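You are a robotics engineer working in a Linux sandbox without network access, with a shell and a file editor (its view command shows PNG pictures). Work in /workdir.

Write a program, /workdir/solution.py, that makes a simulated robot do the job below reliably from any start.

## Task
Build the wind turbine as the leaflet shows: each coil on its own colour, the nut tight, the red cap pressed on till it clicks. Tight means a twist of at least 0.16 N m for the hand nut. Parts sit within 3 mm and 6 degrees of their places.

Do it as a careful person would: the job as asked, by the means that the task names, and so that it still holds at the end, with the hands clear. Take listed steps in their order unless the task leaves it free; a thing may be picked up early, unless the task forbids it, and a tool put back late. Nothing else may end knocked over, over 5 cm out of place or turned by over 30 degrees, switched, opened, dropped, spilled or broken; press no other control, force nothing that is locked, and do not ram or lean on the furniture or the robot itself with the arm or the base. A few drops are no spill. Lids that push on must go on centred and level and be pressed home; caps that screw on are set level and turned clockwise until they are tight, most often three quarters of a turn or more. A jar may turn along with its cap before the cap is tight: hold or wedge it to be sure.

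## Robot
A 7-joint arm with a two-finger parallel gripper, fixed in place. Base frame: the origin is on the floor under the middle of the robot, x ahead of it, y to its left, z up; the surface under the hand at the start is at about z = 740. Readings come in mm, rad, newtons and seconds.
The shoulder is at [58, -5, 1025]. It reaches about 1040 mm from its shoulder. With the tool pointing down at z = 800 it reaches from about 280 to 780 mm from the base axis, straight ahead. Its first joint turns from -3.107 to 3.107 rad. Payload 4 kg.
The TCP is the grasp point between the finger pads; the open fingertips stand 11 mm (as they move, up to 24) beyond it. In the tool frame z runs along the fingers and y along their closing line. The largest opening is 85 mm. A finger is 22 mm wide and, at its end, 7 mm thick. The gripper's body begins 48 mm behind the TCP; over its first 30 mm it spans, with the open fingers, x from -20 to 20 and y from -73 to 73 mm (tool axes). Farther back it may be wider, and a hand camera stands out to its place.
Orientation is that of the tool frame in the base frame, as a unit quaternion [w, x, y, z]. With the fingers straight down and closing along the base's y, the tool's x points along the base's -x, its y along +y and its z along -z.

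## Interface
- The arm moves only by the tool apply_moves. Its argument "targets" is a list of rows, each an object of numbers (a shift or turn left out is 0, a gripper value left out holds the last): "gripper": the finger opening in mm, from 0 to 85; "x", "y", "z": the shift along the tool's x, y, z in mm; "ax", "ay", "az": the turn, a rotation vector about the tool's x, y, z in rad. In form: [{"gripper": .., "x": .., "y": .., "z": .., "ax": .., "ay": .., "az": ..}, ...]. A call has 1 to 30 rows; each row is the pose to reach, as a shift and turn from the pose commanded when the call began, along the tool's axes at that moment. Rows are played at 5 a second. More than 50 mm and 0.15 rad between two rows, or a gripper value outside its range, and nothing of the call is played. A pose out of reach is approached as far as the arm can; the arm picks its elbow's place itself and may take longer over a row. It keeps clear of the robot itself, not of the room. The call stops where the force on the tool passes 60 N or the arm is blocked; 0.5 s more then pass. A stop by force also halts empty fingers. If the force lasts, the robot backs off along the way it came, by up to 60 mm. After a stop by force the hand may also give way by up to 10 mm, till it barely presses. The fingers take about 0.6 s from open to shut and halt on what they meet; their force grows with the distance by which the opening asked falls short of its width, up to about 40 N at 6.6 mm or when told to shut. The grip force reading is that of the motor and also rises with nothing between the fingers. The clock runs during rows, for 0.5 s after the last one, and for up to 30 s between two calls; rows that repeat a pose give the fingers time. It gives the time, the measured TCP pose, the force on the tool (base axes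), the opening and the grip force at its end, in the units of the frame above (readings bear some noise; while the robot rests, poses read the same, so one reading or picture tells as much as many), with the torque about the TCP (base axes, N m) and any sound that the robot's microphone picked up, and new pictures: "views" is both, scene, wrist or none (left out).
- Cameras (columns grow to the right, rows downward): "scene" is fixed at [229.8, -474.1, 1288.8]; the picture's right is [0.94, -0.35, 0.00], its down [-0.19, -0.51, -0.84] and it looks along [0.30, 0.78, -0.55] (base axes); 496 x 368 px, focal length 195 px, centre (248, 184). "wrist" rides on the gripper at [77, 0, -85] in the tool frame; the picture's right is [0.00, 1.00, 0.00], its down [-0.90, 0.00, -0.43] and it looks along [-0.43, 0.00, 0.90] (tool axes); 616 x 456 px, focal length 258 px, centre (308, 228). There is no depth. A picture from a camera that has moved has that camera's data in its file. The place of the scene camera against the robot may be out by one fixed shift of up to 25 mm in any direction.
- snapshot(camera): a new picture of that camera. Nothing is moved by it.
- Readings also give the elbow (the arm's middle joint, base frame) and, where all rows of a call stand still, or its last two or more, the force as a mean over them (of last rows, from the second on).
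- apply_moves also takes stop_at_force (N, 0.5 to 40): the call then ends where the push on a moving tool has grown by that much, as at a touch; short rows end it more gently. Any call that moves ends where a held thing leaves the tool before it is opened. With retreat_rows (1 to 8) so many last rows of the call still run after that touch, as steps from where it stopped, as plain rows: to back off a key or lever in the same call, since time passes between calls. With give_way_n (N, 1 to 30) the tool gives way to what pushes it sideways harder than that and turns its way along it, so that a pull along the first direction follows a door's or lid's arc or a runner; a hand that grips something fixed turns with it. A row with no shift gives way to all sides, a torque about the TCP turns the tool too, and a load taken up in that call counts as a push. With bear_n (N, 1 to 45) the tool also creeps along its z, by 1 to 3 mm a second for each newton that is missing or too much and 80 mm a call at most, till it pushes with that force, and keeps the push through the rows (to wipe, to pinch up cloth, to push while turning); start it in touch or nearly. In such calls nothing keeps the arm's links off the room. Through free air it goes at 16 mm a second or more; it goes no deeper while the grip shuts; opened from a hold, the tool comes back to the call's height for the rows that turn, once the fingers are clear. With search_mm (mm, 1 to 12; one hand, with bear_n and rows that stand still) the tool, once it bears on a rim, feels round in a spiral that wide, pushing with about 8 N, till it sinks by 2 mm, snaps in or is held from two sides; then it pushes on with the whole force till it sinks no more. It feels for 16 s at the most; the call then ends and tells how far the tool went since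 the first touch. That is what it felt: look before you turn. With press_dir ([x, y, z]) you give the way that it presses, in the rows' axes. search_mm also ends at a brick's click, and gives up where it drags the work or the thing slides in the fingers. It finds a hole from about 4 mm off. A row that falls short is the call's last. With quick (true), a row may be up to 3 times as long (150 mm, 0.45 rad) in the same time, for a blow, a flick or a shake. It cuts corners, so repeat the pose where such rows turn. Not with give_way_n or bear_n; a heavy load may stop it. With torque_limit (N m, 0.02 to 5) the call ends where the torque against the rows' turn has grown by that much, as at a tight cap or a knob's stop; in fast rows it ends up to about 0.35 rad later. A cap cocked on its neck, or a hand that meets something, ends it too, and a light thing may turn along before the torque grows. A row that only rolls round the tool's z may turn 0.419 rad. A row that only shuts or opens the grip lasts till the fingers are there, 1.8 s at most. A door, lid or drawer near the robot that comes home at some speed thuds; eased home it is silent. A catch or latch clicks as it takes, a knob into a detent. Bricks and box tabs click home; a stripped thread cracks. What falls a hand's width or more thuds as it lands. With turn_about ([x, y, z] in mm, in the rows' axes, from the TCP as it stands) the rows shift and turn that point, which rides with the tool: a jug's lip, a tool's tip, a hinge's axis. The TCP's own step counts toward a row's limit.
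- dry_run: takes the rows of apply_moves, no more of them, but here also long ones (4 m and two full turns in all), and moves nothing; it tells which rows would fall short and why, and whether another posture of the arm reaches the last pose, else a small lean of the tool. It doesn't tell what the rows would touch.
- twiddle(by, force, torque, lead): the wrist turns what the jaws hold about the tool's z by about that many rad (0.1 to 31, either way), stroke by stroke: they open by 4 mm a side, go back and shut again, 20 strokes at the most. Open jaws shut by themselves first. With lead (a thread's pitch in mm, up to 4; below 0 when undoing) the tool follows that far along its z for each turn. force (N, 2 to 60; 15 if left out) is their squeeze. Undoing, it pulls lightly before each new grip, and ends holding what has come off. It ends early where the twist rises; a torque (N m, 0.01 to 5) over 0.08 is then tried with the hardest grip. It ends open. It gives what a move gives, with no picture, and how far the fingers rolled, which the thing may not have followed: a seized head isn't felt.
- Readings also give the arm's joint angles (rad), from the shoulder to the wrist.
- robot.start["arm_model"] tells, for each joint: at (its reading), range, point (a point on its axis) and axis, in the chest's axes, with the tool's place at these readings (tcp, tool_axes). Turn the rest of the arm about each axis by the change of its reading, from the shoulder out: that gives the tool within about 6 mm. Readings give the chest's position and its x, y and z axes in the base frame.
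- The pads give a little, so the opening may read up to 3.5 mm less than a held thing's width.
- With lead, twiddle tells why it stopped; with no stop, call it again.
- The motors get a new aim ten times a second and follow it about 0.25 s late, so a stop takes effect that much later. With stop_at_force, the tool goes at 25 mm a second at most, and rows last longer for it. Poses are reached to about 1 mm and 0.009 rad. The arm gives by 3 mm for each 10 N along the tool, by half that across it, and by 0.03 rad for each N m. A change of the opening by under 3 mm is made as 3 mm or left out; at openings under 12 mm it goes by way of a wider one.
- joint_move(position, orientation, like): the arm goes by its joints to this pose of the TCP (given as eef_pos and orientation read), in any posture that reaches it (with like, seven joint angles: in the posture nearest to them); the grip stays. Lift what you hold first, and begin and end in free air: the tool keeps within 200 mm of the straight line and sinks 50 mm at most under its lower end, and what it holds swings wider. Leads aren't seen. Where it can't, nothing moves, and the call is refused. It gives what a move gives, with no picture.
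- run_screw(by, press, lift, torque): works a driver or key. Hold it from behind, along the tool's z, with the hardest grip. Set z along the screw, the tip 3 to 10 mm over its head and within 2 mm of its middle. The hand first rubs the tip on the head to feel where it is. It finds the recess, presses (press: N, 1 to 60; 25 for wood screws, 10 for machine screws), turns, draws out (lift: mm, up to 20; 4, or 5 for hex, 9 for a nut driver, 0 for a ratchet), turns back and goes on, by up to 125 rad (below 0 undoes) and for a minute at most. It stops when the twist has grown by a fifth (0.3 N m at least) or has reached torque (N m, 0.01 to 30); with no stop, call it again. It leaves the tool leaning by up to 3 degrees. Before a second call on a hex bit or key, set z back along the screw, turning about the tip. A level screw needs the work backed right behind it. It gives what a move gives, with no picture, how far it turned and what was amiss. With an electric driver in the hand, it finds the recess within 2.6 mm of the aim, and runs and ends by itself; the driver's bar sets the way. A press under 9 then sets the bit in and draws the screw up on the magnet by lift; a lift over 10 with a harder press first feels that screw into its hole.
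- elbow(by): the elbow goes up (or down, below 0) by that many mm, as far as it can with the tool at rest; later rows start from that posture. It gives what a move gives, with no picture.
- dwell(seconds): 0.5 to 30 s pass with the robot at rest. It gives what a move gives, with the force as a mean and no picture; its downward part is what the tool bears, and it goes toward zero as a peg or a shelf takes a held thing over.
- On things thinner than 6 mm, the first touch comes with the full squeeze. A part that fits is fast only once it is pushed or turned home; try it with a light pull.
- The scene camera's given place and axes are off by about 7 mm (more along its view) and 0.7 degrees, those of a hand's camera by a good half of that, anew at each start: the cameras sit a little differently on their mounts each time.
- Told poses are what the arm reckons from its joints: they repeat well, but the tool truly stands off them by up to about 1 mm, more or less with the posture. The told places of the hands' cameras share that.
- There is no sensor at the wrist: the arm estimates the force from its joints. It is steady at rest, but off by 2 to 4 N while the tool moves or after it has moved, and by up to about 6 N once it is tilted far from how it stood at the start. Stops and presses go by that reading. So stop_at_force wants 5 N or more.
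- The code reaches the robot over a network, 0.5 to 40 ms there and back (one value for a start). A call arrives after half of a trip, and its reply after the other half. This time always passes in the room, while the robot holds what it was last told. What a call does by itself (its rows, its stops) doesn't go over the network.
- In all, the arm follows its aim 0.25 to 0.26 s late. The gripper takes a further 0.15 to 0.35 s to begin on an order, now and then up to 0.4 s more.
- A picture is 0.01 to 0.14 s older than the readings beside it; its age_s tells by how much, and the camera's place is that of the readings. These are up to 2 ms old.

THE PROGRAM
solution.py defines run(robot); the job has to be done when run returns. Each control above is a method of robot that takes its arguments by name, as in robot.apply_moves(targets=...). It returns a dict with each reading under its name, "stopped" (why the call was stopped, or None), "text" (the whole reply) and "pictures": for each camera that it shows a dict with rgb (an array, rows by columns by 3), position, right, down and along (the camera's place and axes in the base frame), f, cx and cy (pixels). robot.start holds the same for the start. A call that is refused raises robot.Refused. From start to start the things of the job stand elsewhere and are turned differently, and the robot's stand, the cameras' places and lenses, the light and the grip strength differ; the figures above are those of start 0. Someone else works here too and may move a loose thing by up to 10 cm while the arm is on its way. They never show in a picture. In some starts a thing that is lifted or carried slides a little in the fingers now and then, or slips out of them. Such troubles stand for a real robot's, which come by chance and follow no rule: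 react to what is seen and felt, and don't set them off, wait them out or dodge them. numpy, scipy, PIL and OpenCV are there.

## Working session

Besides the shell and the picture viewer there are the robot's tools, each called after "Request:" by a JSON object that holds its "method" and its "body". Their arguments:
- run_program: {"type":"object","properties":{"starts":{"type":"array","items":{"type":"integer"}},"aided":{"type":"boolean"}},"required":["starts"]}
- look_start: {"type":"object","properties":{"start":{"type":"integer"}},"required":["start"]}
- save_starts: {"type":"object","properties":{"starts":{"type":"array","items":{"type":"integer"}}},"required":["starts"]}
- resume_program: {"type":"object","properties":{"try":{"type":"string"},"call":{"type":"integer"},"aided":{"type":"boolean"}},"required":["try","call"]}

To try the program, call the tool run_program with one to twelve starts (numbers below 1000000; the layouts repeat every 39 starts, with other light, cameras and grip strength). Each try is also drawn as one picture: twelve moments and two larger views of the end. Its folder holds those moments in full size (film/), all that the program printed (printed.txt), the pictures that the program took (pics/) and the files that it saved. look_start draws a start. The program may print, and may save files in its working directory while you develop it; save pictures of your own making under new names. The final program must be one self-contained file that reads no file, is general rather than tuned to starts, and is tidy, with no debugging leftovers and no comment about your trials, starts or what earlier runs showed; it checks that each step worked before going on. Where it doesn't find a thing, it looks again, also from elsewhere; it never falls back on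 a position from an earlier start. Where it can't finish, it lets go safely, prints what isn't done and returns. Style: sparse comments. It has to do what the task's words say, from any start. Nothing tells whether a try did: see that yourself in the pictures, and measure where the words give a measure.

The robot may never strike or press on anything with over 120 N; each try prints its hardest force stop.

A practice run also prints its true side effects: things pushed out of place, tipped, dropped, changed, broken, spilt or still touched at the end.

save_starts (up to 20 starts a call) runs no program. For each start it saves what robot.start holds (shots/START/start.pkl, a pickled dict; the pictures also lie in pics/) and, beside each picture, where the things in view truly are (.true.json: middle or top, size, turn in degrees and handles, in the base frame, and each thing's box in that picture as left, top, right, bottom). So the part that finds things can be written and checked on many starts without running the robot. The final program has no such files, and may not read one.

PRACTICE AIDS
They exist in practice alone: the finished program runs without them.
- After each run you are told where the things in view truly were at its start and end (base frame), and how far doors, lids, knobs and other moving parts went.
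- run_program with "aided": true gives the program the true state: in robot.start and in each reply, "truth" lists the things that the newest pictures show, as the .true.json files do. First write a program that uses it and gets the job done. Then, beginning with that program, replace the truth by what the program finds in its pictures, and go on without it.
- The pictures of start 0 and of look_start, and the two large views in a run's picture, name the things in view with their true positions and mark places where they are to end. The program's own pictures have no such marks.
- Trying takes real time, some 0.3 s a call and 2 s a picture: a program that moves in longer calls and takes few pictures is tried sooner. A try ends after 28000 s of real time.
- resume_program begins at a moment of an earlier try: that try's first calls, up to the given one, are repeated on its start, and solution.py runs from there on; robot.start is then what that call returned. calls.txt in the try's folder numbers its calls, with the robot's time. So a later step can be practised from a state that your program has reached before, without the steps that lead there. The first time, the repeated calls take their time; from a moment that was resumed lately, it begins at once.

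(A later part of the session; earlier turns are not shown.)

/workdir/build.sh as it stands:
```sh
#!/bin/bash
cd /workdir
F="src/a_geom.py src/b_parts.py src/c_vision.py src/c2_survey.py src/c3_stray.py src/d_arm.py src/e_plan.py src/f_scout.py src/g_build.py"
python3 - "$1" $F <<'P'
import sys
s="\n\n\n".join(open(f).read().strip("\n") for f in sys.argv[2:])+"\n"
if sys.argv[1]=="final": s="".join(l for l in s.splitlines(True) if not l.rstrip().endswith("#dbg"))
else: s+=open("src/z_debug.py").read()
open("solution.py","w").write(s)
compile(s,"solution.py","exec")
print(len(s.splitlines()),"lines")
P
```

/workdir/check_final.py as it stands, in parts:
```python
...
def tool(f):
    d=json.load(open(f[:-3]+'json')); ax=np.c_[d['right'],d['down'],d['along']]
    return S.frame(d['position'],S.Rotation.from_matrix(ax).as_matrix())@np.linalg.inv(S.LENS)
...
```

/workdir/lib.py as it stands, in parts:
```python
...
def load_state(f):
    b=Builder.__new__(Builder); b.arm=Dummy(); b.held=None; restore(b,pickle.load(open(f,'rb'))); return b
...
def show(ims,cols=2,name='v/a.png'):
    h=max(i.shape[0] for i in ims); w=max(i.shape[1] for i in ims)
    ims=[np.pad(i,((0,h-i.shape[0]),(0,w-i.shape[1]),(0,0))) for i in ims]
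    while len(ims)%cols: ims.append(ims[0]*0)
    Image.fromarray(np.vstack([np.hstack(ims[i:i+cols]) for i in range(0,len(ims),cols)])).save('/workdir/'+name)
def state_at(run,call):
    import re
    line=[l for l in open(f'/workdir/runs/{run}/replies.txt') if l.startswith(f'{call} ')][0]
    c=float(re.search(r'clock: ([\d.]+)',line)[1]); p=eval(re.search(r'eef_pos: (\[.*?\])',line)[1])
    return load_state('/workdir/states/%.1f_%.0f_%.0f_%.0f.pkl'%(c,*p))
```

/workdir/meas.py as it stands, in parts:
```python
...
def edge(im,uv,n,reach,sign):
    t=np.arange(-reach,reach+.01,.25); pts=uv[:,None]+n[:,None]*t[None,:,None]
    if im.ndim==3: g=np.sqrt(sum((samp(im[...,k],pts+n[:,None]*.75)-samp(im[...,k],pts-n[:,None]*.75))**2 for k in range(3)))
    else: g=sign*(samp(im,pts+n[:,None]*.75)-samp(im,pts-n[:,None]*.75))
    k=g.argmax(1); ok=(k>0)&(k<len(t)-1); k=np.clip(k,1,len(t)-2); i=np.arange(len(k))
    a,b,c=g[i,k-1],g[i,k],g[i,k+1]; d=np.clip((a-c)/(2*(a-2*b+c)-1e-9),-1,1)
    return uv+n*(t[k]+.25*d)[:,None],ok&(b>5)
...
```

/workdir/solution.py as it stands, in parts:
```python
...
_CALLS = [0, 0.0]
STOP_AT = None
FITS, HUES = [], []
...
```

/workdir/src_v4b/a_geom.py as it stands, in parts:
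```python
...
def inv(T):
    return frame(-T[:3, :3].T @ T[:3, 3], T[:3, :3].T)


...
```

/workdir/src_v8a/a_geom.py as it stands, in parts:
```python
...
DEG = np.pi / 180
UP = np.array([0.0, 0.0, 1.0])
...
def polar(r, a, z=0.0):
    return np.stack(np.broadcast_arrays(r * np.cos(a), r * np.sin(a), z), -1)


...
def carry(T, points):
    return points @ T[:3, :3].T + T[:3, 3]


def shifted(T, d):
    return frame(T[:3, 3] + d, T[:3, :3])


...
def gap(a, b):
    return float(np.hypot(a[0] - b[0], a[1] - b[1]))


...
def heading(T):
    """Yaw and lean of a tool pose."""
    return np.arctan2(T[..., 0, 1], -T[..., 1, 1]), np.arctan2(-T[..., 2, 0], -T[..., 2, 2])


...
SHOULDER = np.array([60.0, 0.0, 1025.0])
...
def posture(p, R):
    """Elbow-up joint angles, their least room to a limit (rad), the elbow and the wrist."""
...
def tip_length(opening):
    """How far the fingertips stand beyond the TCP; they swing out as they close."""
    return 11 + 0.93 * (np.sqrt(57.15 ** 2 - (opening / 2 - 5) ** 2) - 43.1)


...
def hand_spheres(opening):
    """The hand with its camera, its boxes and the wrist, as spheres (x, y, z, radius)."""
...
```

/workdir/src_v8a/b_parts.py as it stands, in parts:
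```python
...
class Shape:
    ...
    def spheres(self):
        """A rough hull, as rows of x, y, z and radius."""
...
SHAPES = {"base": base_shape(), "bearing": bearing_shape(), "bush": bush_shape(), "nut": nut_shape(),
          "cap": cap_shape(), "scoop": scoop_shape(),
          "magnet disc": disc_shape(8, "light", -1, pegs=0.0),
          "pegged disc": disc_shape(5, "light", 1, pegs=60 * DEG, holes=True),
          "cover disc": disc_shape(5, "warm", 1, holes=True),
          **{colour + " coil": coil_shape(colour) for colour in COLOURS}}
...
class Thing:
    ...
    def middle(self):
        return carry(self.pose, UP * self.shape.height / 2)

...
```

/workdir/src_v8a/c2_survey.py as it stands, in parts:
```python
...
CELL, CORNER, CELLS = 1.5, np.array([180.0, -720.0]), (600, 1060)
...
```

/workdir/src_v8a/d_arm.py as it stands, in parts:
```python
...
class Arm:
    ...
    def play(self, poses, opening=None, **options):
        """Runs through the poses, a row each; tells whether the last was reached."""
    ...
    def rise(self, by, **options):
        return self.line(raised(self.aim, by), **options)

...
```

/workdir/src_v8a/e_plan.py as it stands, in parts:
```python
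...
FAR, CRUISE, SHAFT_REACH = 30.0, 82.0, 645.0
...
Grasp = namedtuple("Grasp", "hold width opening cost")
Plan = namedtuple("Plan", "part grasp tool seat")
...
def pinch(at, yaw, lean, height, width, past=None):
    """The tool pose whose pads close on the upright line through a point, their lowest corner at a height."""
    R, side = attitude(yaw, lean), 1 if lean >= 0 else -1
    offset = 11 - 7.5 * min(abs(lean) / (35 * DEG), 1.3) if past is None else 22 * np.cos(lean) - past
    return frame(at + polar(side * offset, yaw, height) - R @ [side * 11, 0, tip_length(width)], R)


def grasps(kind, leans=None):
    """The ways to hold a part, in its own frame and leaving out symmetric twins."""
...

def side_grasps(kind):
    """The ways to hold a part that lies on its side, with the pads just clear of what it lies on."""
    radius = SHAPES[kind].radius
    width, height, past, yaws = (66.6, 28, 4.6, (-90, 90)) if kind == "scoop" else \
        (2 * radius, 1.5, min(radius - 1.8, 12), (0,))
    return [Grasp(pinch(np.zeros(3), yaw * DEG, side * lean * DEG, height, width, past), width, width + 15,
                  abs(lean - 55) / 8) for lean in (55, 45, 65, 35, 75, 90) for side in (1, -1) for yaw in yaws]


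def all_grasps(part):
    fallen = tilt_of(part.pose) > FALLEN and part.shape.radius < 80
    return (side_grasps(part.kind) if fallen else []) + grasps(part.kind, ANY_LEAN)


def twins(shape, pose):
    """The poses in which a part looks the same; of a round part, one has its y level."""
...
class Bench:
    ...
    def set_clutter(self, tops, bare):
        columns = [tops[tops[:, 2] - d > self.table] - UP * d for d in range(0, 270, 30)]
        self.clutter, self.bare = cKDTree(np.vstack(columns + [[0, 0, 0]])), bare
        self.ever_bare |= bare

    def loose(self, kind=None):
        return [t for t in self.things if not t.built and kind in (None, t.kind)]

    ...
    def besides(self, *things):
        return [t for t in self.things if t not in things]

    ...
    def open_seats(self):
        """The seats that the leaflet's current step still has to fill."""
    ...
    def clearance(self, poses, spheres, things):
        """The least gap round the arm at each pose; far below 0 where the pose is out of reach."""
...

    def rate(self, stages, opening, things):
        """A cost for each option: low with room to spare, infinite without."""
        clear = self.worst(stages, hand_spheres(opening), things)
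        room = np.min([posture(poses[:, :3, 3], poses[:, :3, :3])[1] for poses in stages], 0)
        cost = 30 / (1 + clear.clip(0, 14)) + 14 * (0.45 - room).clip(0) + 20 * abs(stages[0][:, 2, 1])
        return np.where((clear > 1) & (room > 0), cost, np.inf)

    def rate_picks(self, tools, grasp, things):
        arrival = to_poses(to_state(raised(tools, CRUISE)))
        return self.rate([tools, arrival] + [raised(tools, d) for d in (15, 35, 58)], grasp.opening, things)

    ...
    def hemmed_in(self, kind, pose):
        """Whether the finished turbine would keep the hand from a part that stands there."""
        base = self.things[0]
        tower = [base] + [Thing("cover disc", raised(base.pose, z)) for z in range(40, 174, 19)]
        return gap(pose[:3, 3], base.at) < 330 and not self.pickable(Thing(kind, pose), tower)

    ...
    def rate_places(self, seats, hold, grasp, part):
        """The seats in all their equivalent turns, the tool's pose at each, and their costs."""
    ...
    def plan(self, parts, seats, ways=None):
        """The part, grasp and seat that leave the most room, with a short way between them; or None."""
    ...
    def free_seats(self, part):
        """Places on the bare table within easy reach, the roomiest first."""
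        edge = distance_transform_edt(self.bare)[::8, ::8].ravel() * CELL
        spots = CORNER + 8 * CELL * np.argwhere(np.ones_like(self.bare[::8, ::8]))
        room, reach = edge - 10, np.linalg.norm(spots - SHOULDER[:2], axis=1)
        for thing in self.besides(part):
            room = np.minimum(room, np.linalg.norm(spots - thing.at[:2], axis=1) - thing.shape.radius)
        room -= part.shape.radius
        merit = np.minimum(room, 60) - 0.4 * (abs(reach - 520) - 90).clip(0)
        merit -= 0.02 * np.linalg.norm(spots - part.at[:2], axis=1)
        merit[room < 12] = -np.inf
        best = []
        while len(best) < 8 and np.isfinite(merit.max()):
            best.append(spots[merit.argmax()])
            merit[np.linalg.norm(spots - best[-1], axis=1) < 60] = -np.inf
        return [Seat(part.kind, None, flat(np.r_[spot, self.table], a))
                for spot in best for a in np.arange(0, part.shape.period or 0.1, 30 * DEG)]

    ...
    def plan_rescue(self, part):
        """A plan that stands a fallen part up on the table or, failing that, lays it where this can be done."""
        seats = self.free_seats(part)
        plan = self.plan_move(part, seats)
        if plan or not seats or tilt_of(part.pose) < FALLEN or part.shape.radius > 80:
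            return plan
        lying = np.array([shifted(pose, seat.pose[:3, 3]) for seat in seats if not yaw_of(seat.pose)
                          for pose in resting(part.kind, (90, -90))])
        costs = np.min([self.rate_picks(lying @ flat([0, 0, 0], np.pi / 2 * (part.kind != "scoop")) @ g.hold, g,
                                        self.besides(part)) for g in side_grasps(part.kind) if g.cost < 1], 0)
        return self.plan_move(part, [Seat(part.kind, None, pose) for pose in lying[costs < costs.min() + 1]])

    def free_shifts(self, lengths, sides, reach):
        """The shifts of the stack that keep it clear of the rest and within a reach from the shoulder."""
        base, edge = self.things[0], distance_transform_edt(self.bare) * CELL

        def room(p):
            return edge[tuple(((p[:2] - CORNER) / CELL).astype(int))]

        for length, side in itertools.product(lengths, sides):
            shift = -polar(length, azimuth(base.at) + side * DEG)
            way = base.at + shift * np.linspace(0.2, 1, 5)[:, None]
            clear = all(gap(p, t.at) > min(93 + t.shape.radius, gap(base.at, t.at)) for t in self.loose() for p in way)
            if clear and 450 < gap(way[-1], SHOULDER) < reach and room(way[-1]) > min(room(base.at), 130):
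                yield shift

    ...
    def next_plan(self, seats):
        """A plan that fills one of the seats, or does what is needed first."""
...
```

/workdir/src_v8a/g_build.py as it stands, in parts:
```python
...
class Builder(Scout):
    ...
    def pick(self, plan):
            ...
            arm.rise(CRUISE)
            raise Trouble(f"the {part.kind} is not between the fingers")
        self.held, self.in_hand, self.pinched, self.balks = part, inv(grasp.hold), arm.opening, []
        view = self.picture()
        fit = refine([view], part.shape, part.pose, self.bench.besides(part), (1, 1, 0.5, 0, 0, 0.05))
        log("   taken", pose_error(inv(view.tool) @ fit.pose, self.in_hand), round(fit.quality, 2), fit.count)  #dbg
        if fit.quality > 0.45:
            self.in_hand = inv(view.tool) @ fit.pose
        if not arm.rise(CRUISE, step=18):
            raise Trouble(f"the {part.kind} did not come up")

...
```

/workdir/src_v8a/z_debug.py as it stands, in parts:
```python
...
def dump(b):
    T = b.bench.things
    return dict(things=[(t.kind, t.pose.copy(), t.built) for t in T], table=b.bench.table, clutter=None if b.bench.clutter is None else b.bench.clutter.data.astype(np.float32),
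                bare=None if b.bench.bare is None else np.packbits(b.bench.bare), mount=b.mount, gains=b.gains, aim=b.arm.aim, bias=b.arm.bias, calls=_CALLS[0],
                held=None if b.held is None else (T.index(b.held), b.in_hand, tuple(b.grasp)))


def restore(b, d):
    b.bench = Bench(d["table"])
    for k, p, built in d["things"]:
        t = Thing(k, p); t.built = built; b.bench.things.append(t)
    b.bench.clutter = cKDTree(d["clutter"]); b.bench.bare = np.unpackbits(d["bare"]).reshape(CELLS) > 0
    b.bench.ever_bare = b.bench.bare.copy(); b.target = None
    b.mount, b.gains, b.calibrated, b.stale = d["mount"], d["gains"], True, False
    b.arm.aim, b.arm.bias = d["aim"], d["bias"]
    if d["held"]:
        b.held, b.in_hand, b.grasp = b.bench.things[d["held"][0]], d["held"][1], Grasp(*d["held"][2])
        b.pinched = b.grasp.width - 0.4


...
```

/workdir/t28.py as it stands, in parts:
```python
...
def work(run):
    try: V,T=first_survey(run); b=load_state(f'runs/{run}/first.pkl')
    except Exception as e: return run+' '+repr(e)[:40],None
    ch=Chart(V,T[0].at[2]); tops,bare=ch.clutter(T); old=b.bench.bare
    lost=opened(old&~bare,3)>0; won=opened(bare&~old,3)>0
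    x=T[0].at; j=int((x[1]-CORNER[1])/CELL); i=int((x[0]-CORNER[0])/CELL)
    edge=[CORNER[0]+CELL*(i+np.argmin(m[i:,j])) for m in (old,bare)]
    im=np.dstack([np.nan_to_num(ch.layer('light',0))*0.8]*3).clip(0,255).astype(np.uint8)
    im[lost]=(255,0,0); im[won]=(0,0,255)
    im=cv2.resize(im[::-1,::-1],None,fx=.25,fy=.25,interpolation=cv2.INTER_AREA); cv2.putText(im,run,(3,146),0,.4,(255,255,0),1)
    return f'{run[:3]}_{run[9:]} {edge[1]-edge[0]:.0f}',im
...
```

View /workdir/v/a.png

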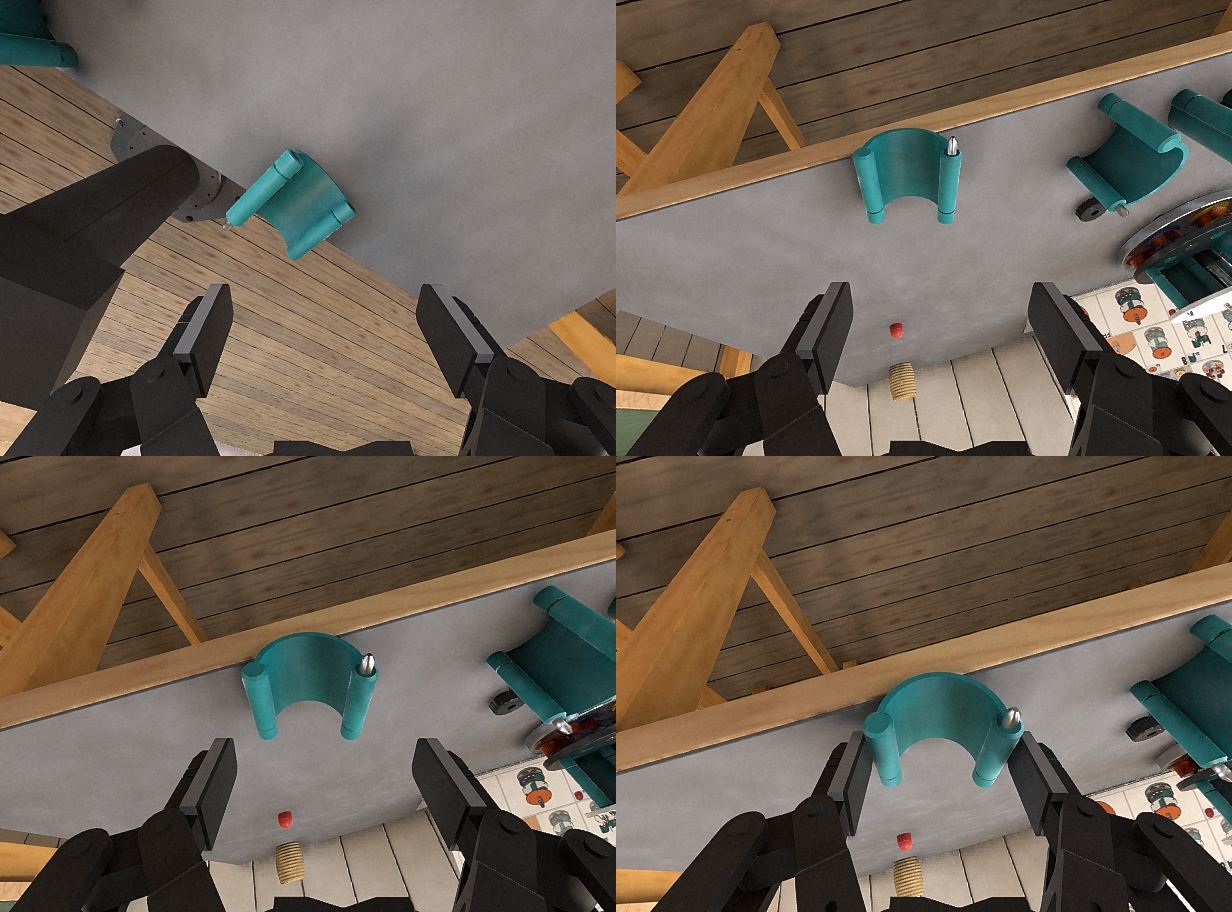

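```bash
cd /workdir && for r in runs/*; do [ -f $r/log.txt ] && grep -H -A6 -E "grip 6[5-8]\." $r/log.txt | grep -E "grip|TROUBLE|travel|hold" | sed -E 's/runs\///; s/\/log.txt[-:]/ /; s/ [0-9]+s [0-9]+r\]/]/; s/\[ *-?[0-9.]+ +-?[0-9.]+ +-?[0-9.]+ *\]$//' | cut -c1-105 | head -3 | tr '\n' '|' | sed 's/|$/\n/' ; done | cut -c1-260; cat src/c3_stray.py | sed -n '1,60p'
```

```text
020_start0 [200]    grip 66.9 39.1 |020_start0 [202] travel 29 rows to [598.63  44.08 810.68 -74.08 -54.97]|020_start0 [204]    hold [0.05, 0.04, -0.03, 0.0, 0.0, 0.0] 0.91 106 66.9 
020_start10 [426]    grip 66.8 29.3 |020_start10 [429] travel 19 rows to [612.66 -36.52 812.98  66.52  34.91]|020_start10 [431]    hold [-0.13, 0.03, -0.18, -0.0, 0.0, -0.0] 0.98 61 66.8 
020_start2 [155]    grip 66.9 41.7 |020_start2 [158] travel 27 rows to [598.3   43.7  813.48 -73.7   34.94]|020_start2 [160]    hold [-0.07, -0.01, -0.1, 0.0, -0.0, -0.0] 0.96 62 66.9 
020_start3 [359]    grip 66.9 40.4 |020_start3 [361] travel 17 rows to [547.5  -48.28 812.78 108.28 -34.96]|020_start3 [363]    hold [0.38, -0.01, -0.55, 0.0, -0.0, -0.0] 0.65 106 66.9 
020_start7 [338]    grip 66.8 20.1 |020_start7 [341] travel 22 rows to [595.71 -51.79 811.54  51.79 -44.87]|020_start7 [343]    hold [0.12, 0.07, -0.12, -0.0, -0.0, 0.0] 0.78 108 66.8 
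023_start5 [386]    grip 66.7 40.3 |023_start5 [388] travel 10 rows to [521.19  32.15 805.78 -62.06   0.02]|023_start5 [390]    hold [-0.0, 0.07, 0.13, -0.0, -0.0, -0.0] 0.92 101 66.7 
033_start140 [365]    grip 67.0 40.3 |033_start140 [367] travel 18 rows to [624.22 -46.76 809.91 -73.24 -65.  ]|033_start140 [369]    hold [-0.09, -0.04, 0.04, -0.0, 0.0, 0.0] 0.89 86 67.0 
033_start157 [308]    grip 67.2 31.3 |033_start157 [310] travel 9 rows to [608.04 -29.95 804.94 -75.25  -0.05]|033_start157 [312]    hold [-0.0, 0.02, 0.21, -0.0, 0.0, -0.0] 0.92 75 67.2 
034_start93 [301]    grip 66.7 43.6 |034_start93 [303] travel 17 rows to [595.87 -36.94 811.37 -83.06 -54.99]|034_start93 [305]    hold [0.1, -0.06, -0.07, -0.0, -0.0, -0.0] 0.83 107 66.7 
036_start92 [364]    grip 66.9 23.7 |036_start92 [366] travel 17 rows to [599.64 -48.79 807.09  78.79 -74.96]|036_start92 [368]    hold [0.11, 0.03, -0.03, -0.0, -0.0, 0.0] 0.94 104 66.9 
048_start1014 [398]    grip 66.9 25.3 |048_start1014 [400] TROUBLE the scoop did not come up 
# ---------------------------------------------------------------- finding a part that has fallen

def grid(*ticks):
    return np.array(list(itertools.product(*ticks)), float)


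def resting(kind, tilts, turns=24):
    """Poses of a part at these tilts, with its middle over the origin and its lowest point level with that."""
    poses = []
    for tilt in tilts:
        pose = frame([0, 0, 0], rot([tilt * DEG, 0, 0])) @ frame(-UP * SHAPES[kind].height / 2)
        pose = raised(pose, -Thing(kind, pose).bottom)
        count = turns if abs(tilt) == 90 else 24 if tilt or kind == "scoop" else 1
        poses += [flat([0, 0, 0], k * 15 * DEG) @ pose for k in range(count)]
    return poses


def scan(views, kind, tilts, points, others, width):
    """For each resting pose, its best merit over the points and the pose at that point; the best come first."""
    centre, found = points.mean(0), []
    for pose in resting(kind, tilts, 24 if kind == "cap" else 12):
        score, count = agreement(views, SHAPES[kind], shifted(pose, centre), others, points - centre, width)
        found.append((score.max() / (count + 30), shifted(pose, points[score.argmax()])))
    return sorted(found, key=lambda f: -f[0])


def suspects(chart, kind, things, bare, near):
    """Things on the table or on a plate that may be the part; first those that look it, and are near a point."""
    shape, found = SHAPES[kind], []
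    tilts = (0, 90) if shape.radius < 20 else (0, 90, -90) if kind == "scoop" else (0, 7)
    ticks = np.arange(-30, 30, 2 if shape.radius < 20 else 3)
    plates = [t for t in things if t.shape.radius > 80]
    plates = [t for t in plates if not t.built] + [t for t in plates if t.built][-1:]
    tiles = [*(np.r_[CORNER + 30, chart.table] + 60 * grid(range(15), range(26), [0])),
             *(t.at + d for t in plates for d in grid((-60, 0, 60), (-60, 0, 60), [t.shape.thickness]))]
    for centre in tiles:
        points = centre + grid(ticks, ticks, [0])
        free = bare[tuple(((points[:, :2] - CORNER) / CELL).astype(int).clip(0, np.array(CELLS) - 1).T)]
        for t in things:
            if -30 < centre[2] - t.at[2] < (4 if t.shape.radius > 80 else t.shape.height - 11):
                free &= np.linalg.norm((points - t.middle)[:, :2], axis=1) > t.shape.radius
        if free.any() and (views := chart.best_views(centre)):
            merit, pose = scan(views, kind, tilts, points[free], [t for t in things if t.built], 1.3)[0]
            found.append((merit - min(gap(centre, near) / 2500, 0.15), Thing(kind, pose)))
    ranked = [thing for _, thing in sorted(found, key=lambda f: -f[0])]
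    return [t for k, t in enumerate(ranked[:20]) if all(gap(t.middle, u.middle) > shape.radius for u in ranked[:k])]


def settled(part, levels):
    """The pose of a part if it stood or lay flat on the nearest of some levels."""
    tilt, middle = tilt_of(part.pose), part.middle
    line = unit(np.cross(UP, part.pose[:3, 2]))
    pose = frame(middle, rot(line * -wrap(tilt, np.pi / 2))) @ frame(-middle) @ part.pose
    bottom = Thing(part.kind, pose).bottom
    return raised(pose, min(levels - bottom, key=abs))


def fit_stray(views, guess, others, table):
    """Fits a part that may lie, lean or stand on something, near a guess."""
    kind, shape, fits = guess.kind, guess.shape, []
```

```bash
cd /workdir && grep -n "CELL\b\|CORNER\|CELLS" src/c2_survey.py | head -8; grep -n "def clutter" -A26 src/c2_survey.py; OMP_NUM_THREADS=1 python3 - <<'P'
exec(open('lib.py').read())
ims=[]
for run,call in (('048_start1014',392),('048_start1015',None),('048_start1016',None),('048_start1019',None),('048_start1024',None),('048_start1027',None)):
    b=state_at(run,call) if call else load_state(f'runs/{run}/first.pkl')
    m=b.bench.bare; im=np.repeat((m*200).astype(np.uint8)[...,None],3,2).copy()
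    for t in b.bench.things:
        c=((t.middle[:2]-CORNER)/CELL).astype(int); cv2.circle(im,(int(c[1]),int(c[0])),int(t.shape.radius/CELL),(255,0,0),1)
    ims.append(cv2.resize(im[::-1,::-1],None,fx=0.5,fy=0.5,interpolation=cv2.INTER_AREA) if im.shape[1]>600 else im[::-1,::-1])
print(ims[0].shape)
show(ims,3)
P
```

```text
3:CELL, CORNER, CELLS = 1.5, np.array([180.0, -720.0]), (600, 1060)
56:        plane = np.c_[[0, CELL, 0], [CELL, 0, 0], np.r_[CORNER, self.table + height] - view.eye]
58:        ahead = H[2, 0] * np.arange(CELLS[1]) + H[2, 1] * np.arange(CELLS[0])[:, None] + H[2, 2] > 0
59:        return cv2.warpPerspective(image, H, CELLS[::-1], flags=cv2.INTER_LINEAR | cv2.WARP_INVERSE_MAP) * ahead
63:            total, weight = np.zeros(CELLS, np.float32), np.full(CELLS, 1e-4, np.float32)
71:        return sample(self.layer(channel, height), ((point[:2] - CORNER) / CELL)[None, ::-1])[0]
80:            i, j = np.round(offset[:2] / CELL).astype(int) + pad
81:            return layers[channel][i:i + CELLS[0], j:j + CELLS[1]]
136:    def clutter(self, things):
137-        """Points on whatever else stands on or behind the table, and the cells of bare table."""
138-        bare = np.zeros(CELLS, bool)
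139-        for view, mask in zip(self.views, self.masks):
140-            bare |= self.warp(view, table_pixels(view, mask > 0.05).astype(np.float32), 0) > 0.5
141-        bare = bare.astype(np.uint8)
142-        for thing in things:
143-            i, j = ((thing.at[:2] - CORNER) / CELL).astype(int)
144-            cv2.circle(bare, (int(j), int(i)), int((thing.shape.radius + 14) / CELL), 1, -1)
145-        bare = patches(cv2.morphologyEx(opened(bare, 5), cv2.MORPH_CLOSE, disk(17)), 30000) > 0
146-        depth = distance_transform_edt(~bare)[::8, ::8] * CELL
147-        behind = np.maximum.accumulate(bare, 0)[::8, ::8] & (depth > 3) & (depth < 200)
148-        tops = self.table + np.minimum(10 + 1.7 * depth[behind], 270)
149-        return np.c_[CORNER + 8 * CELL * np.argwhere(behind), tops], bare
150-
151-
152-def disk(radius):
153-    return cv2.getStructuringElement(cv2.MORPH_ELLIPSE, (2 * radius + 1,) * 2)
154-
155-
156-def opened(mask, radius):
157-    return cv2.morphologyEx(mask.astype(np.uint8), cv2.MORPH_OPEN, disk(radius))
158-
159-
160-def patches(mask, area):
161-    _, labels, stats, _ = cv2.connectedComponentsWithStats(mask)
162-    return ((labels > 0) & (stats[labels, cv2.CC_STAT_AREA] > area)).astype(np.uint8)
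(300, 530, 3)
```

View /workdir/v/a.png

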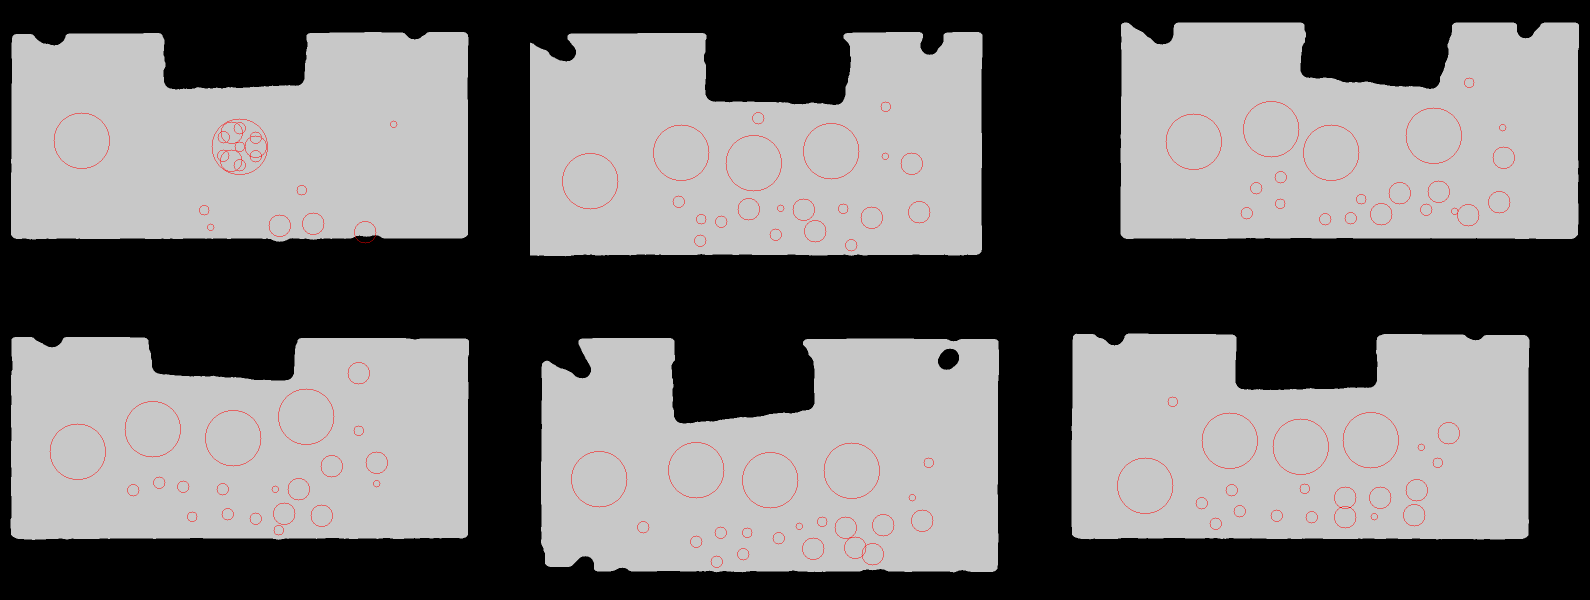

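```bash
cd /workdir && python3 - <<'P'
p='src/e_plan.py'; s=open(p).read()
old=s[s.index('def side_grasps(kind):'):s.index('def all_grasps(part):')]
new='''def side_grasps(kind):
    """The ways to hold a part that lies on its side, with the pads clear of what it lies on."""
    radius = SHAPES[kind].radius
    width, height, depths, yaws = (66.6, 28, (4.6, 12), (-90, 90)) if kind == "scoop" else \\
        (2 * radius, 1.5, (min(radius - 1.8, 12),), (0,))
    return [Grasp(pinch(np.zeros(3), yaw * DEG, side * lean * DEG, height, width, past), width, width + 15,
                  abs(lean - 55) / 8 + 0.9 * (past < max(depths)))
            for lean in (55, 45, 65, 35, 75, 90) for side in (1, -1) for yaw in yaws for past in depths]


'''
s=s.replace(old,new)
s=s.replace('''        self.clutter, self.bare = cKDTree(np.vstack(columns + [[0, 0, 0]])), bare
        self.ever_bare |= bare
''','''        self.clutter, self.edge = cKDTree(np.vstack(columns + [[0, 0, 0]])), distance_transform_edt(bare) * CELL
        self.ever_bare |= bare

    def inland(self, p):
        """How far a point is from the edge of the bare table."""
        return self.edge[tuple(((p[:2] - CORNER) / CELL).astype(int).clip(0, np.array(CELLS) - 1))]
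''')
s=s.replace('''        edge = distance_transform_edt(self.bare)[::8, ::8].ravel() * CELL
        spots = CORNER + 8 * CELL * np.argwhere(np.ones_like(self.bare[::8, ::8]))
        room, reach = edge - 10, np.linalg.norm(spots - SHOULDER[:2], axis=1)
''','''        spots = CORNER + 8 * CELL * np.argwhere(np.ones_like(self.edge[::8, ::8]))
        room, reach = self.edge[::8, ::8].ravel() - 10, np.linalg.norm(spots - SHOULDER[:2], axis=1)
''')
s=s.replace('''        base, edge = self.things[0], distance_transform_edt(self.bare) * CELL

        def room(p):
            return edge[tuple(((p[:2] - CORNER) / CELL).astype(int))]

''','''        base = self.things[0]
''')
s=s.replace('''            if clear and 450 < gap(way[-1], SHOULDER) < reach and room(way[-1]) > min(room(base.at), 130):
''','''            inland = self.inland(way[-1]) > min(self.inland(base.at), 130)
            if clear and inland and 450 < gap(way[-1], SHOULDER) < reach:
''')
s=s.replace('''    def rate(self, stages, opening, things):
''','''    def lift(self, tool, spheres, part):
        """Rows that raise a part to cruising height; from near the table's edge they also lead inwards."""
        def way(shift, n):
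            return [shifted(tool, UP * CRUISE * t + shift * min((t - 0.2) / 0.6, 1)) for t in np.linspace(0.2, 1, n)]

        shifts = [polar(length, a * DEG) for length in (30, 60) for a in range(0, 360, 30)] + [0 * UP]
        for shift in sorted(shifts, key=lambda d: 0.4 * np.linalg.norm(d) - min(self.inland(part.middle + d), 90)):
            if not shift.any() or self.clearance(np.array(way(shift, 13)[1:]), spheres, self.besides(part)).min() > 12:
                log("   lift", self.inland(part.middle), shift)  #dbg
                return way(shift, 5)

    def rate(self, stages, opening, things):
''')
open(p,'w').write(s)
p='src/g_build.py'; s=open(p).read()
s=s.replace('''        if not arm.rise(CRUISE, step=18):
''','''        if not arm.play(self.bench.lift(arm.aim, self.spheres(), part)):
''')
open(p,'w').write(s)
p='src/z_debug.py'; s=open(p).read()
s=s.replace('bare=None if b.bench.bare is None else np.packbits(b.bench.bare)','bare=np.packbits(b.bench.edge > 0)')
s=s.replace('''b.bench.bare = np.unpackbits(d["bare"]).reshape(CELLS) > 0
    b.bench.ever_bare = b.bench.bare.copy(); b.target = None''','''b.bench.ever_bare = np.unpackbits(d["bare"]).reshape(CELLS) > 0
    b.bench.edge = distance_transform_edt(b.bench.ever_bare) * CELL; b.target = None''')
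open(p,'w').write(s)
P
grep -n "\.bare\b" src/*.py; ./build.sh; OMP_NUM_THREADS=1 python3 - <<'P'
exec(open('lib.py').read())
def log(*a): pass
b=state_at('048_start1014',392); B=b.bench
t=time.time(); plan=B.next_plan(B.open_seats()); print(time.time()-t, plan.grasp.cost, np.array(heading(plan.tool))/DEG, plan.tool[:3,3])
def sph(plan):
    hull=plan.part.shape.spheres(); return np.vstack([hand_spheres(round(plan.grasp.width)), np.c_[carry(inv(plan.grasp.hold),hull[:,:3]),hull[:,3]]])
print(B.inland(plan.part.middle), [ (r[:3,3]-plan.tool[:3,3]).round() for r in B.lift(plan.tool,sph(plan),plan.part)])
for run in ('048_start1015','048_start1019','048_start1024'):
    B=load_state(f'runs/{run}/first.pkl').bench
    for part in B.loose():
        if B.inland(part.middle)<80:
            for g in sorted(grasps(part.kind),key=lambda g:g.cost):
                tools=twins(part.shape,part.pose)@g.hold; c=B.rate_picks(tools,g,B.besides(part))
                if np.isfinite(c.min()):
                    pl=Plan(part,g,tools[c.argmin()],None); t=time.time(); w=B.lift(pl.tool,sph(pl),part)
                    print(run,part.kind,round(B.inland(part.middle)),(w[-1]-pl.tool)[:3,3].round(),round(time.time()-t,2)); break
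P
```

```text
2138 lines
0.18185210227966309 2.15 [170.84  25.  ] [ 373.28 -227.1   783.59]
13.5 [array([ 0.,  0., 16.]), array([20.,  0., 33.]), array([40.,  0., 49.]), array([60.,  0., 66.]), array([60.,  0., 82.])]
048_start1015 scoop 73 [30.  0. 82.] 0.01
048_start1015 blue coil 50 [-30.   0.  82.] 0.01
048_start1015 blue coil 62 [30.  0. 82.] 0.01
048_start1015 yellow coil 41 [60.  0. 82.] 0.0
048_start1015 yellow coil 31 [60.  0. 82.] 0.0
048_start1019 scoop 69 [30.  0. 82.] 0.0
048_start1019 scoop 75 [30.  0. 82.] 0.01
048_start1019 blue coil 74 [30.  0. 82.] 0.01
048_start1019 bearing 64 [30.  0. 82.] 0.01
048_start1019 bearing 28 [ 0.  0. 82.] 0.06
048_start1019 yellow coil 60 [30.  0. 82.] 0.01
048_start1024 scoop 72 [26. 15. 82.] 0.01
048_start1024 scoop 69 [30.  0. 82.] 0.0
048_start1024 scoop 48 [30.  0. 82.] 0.02
048_start1024 blue coil 31 [60.  0. 82.] 0.01
048_start1024 red coil 53 [30.  0. 82.] 0.01
```

```bash
cd /workdir && sed -i 's/min(self.inland(part.middle + d), 90))/min(self.inland(part.middle + d), 75))/' src/e_plan.py && OMP_NUM_THREADS=1 python3 - <<'P'
exec(open('lib.py').read())
def log(*a): pass
b=state_at('048_start1014',392); B=b.bench
part=[t for t in B.loose('scoop') if t.slant>.5][0]
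seats=B.free_seats(part)
for g in side_grasps('scoop'):
    tools=twins(part.shape,part.pose)@g.hold; c=B.rate_picks(tools,g,B.besides(part))
    if np.isfinite(c.min()):
        T=tools[c.argmin()]; tip=inv(part.pose)@T@[0,0,tip_length(66.6),1]
        print(round(g.cost,2),c.round(1),T[:3,3].round(),tip.round(1),np.round(B.rate_places(seats,g.hold,g,part)[2].min(),1), posture(T[:3,3],T[:3,:3])[1].round(2))
P
```

```text
2.15 [12.7] [ 373. -227.  784.] [-0. -0. 38.  1.] inf 0.17
2.15 [12.7] [ 373. -227.  784.] [-0. -0. 38.  1.] 2.0 0.17
3.4 [11.2] [ 375. -227.  783.] [-0.   1.8 38.6  1. ] inf 0.16
2.5 [11.6] [ 376. -226.  776.] [-0.   9.2 38.6  1. ] inf 0.15
3.4 [11.2] [ 375. -227.  783.] [-0.   1.8 38.6  1. ] 3.5 0.16
2.5 [11.6] [ 376. -226.  776.] [-0.   9.2 38.6  1. ] 3.3 0.15
5.28 [7.3] [ 380. -227.  781.] [-0.   4.6 39.   1. ] inf 0.39
4.38 [7.6] [ 380. -226.  773.] [-0. 12. 39.  1.] inf 0.37
5.28 [9.4] [ 380. -227.  781.] [ 0.   4.6 39.   1. ] inf 0.39
4.38 [9.5] [ 380. -226.  773.] [-0. 12. 39.  1.] inf 0.37
```

```bash
cd /workdir && python3 - <<'P'
p='src/e_plan.py'; s=open(p).read()
s=s.replace('def side_grasps(kind):','def side_grasps(kind, leans=(55, 45, 65, 35, 75, 90)):')
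s=s.replace('0.9 * (past < max(depths)))\n            for lean in (55, 45, 65, 35, 75, 90) for side','4 * (past < max(depths)))\n            for lean in leans for side')
s=s.replace('for g in side_grasps(part.kind) if g.cost < 1], 0)','for g in side_grasps(part.kind, (55,))], 0)')
open(p,'w').write(s)
P
grep -n "side_grasps\|< 16" src/*.py | cut -c1-170; ./build.sh; sed -i 's/^STOP_AT = None/STOP_AT = "cover disc"/' solution.py
```

```text
src/e_plan.py:53:def side_grasps(kind, leans=(55, 45, 65, 35, 75, 90)):
src/e_plan.py:65:    return (side_grasps(part.kind) if fallen else []) + grasps(part.kind, ANY_LEAN)
src/e_plan.py:311:        return any((self.rate_picks(poses @ g.hold, g, things) < 16).any() for g in all_grasps(part))
src/e_plan.py:416:                                        self.besides(part)) for g in side_grasps(part.kind, (55,))], 0)
2138 lines
```

Request:
{"method": "resume_program", "body": {"try": "048_start1014", "call": 392, "aided": true}}

```text
start 1014: the program ran to its end; ended at 938 s after 68 calls; force stops 0; side effects: none; picture: runs/049_start1014/film.png
truly, at the start (base frame, mm): turbine base middle [647.0, 150.0, 864.0], turned -90.0 degrees; red coil middle [494.0, 191.0, 748.0], turned 74.0 degrees; yellow coil middle [488.0, 40.0, 748.0], turned 64.0 degrees; blue coil middle [521.0, 354.0, 748.0], turned -26.0 degrees; red coil middle [417.0, 327.0, 748.0], turned -100.0 degrees; yellow coil middle [508.0, 114.0, 748.0], turned -76.0 degrees; blue coil middle [549.0, 424.0, 748.0], turned 11.0 degrees; ball bearing middle [429.0, 102.0, 746.0], turned -163.0 degrees; magnet disc middle [685.0, 368.0, 753.0], turned -92.0 degrees; wind scoop middle [413.0, 28.0, 775.0], turned -102.0 degrees; wind scoop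 middle [483.0, -151.0, 775.0], turned -83.0 degrees; wind scoop middle [396.0, -229.0, 775.0], turned 82.0 degrees; wind scoop middle [411.0, -59.0, 775.0], turned -10.0 degrees; wind scoop middle [605.0, -281.0, 775.0], turned 173.0 degrees; wind scoop middle [506.0, -246.0, 775.0], turned 24.0 degrees; pegged disc middle [668.0, -76.0, 751.0], turned -43.0 degrees
truly, at the end (base frame, mm): turbine base middle [647.0, 150.0, 864.0], turned -90.0 degrees; magnet disc middle [640.0, 150.0, 793.0], turned -90.0 degrees; wind scoop middle [689.0, 135.0, 888.0], turned -31.0 degrees; wind scoop middle [651.0, 102.0, 823.0], turned -90.0 degrees; wind scoop middle [604.0, 116.0, 888.0], turned -151.0 degrees; wind scoop middle [629.0, 200.0, 888.0], turned 89.0 degrees; pegged disc middle [641.0, 150.0, 859.0], turned 30.0 degrees; cover disc middle [658.0, 625.0, 751.0], turned 162.0 degrees; ball bearing middle [449.0, 257.0, 746.0], turned -20.0 degrees; brass collar middle [399.0, 238.0, 746.0], turned 173.0 degrees; hand nut middle [509.0, -35.0, 747.0], turned -122.0 degrees; rain cap middle [708.0, -311.0, 750.0], turned -107.0 degrees
Not done: not built in: 1 x bearing, 1 x bush, 1 x nut, 1 x cap, 1 x cover disc
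```

```bash
cd /workdir; grep -E "resumed|plan|lift|grip|TROUBLE|placed|hold|down" runs/049_start1014/log.txt | cut -c1-130 | head -24; ./build.sh; rm -rf src_v8b; cp -r src src_v8b
```

```text
[392 0s 472r] resumed from /workdir/states/826.1_394_-244_851.pkl 826.1 [393.8, -243.4, 851.4]
[392 0s 473r] plan scoop 132 18.4 [15, -75]
[398 835s 477r]    grip 66.9 20.2 [ 1.1  0.  -0.1]
[399 835s 478r]    lift 13.416407864998739 [60.  0.  0.]
[402 842s 484r]    hold [0.15, -0.04, -0.04, 0.0, -0.0, -0.0] 0.96 86 66.9 
[404 845s 485r]    down 0.82 [-1.7 -0.4  4. ] [0.05, 0.16, 0.81, -0.04, 0.08, 0.04]
[405 846s 486r]    hold [0.15, -0.07, -0.04, -0.0, 0.0, 0.0] 0.82 86 66.9 
[408 849s 488r]    placed scoop [0.24, 0.01, 0.27, 0.0, 0.0, 0.13] 0.9 77
[408 849s 489r] plan scoop 0 4.9 [0, 0]
[415 863s 495r]    grip 6.0 24.1 [0.2 0.1 0.2]
[416 863s 496r]    lift 165.0 [0. 0. 0.]
[420 872s 503r]    hold [-0.0, 0.13, 0.1, 0.0, -0.0, -0.0] 0.73 67 6.0 
[422 875s 510r]    down -0.28 [-0.1  0.5 -0.4] [0.98, -0.44, -0.22, -0.21, 0.13, -0.27]
[423 876s 513r]    hold [0.0, 0.06, 0.13, 0.0, 0.0, -0.0] 0.53 69 6.0 
[426 879s 518r]    placed scoop [1.13, -0.61, -0.05, 0.0, 0.0, 0.31] 0.92 65
[426 879s 519r] plan scoop 0 8.7 [0, 0]
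[432 889s 524r]    grip 6.0 24.4 [-0.4 -0.2 -0.3]
[433 889s 525r]    lift 48.023431780746364 [30.  0.  0.]
[436 898s 532r]    hold [-0.0, 0.0, 0.02, -0.0, -0.0, 0.0] 0.96 58 6.0 
[438 901s 541r]    down -0.44 [0.3 0.8 0. ] [-0.2, -0.07, -0.37, 0.22, 0.16, 0.2]
[439 901s 545r]    hold [0.0, 0.02, -0.01, 0.0, -0.0, 0.0] 0.96 58 6.0 
[442 905s 551r]    placed scoop [0.04, -0.51, -0.06, 0.0, 0.0, -0.4] 0.93 64
[442 905s 551r] plan scoop 0 9.5 [0, 0]
[449 921s 559r]    grip 6.0 24.3 [-0.8  0.4 -0.6]
2138 lines
```

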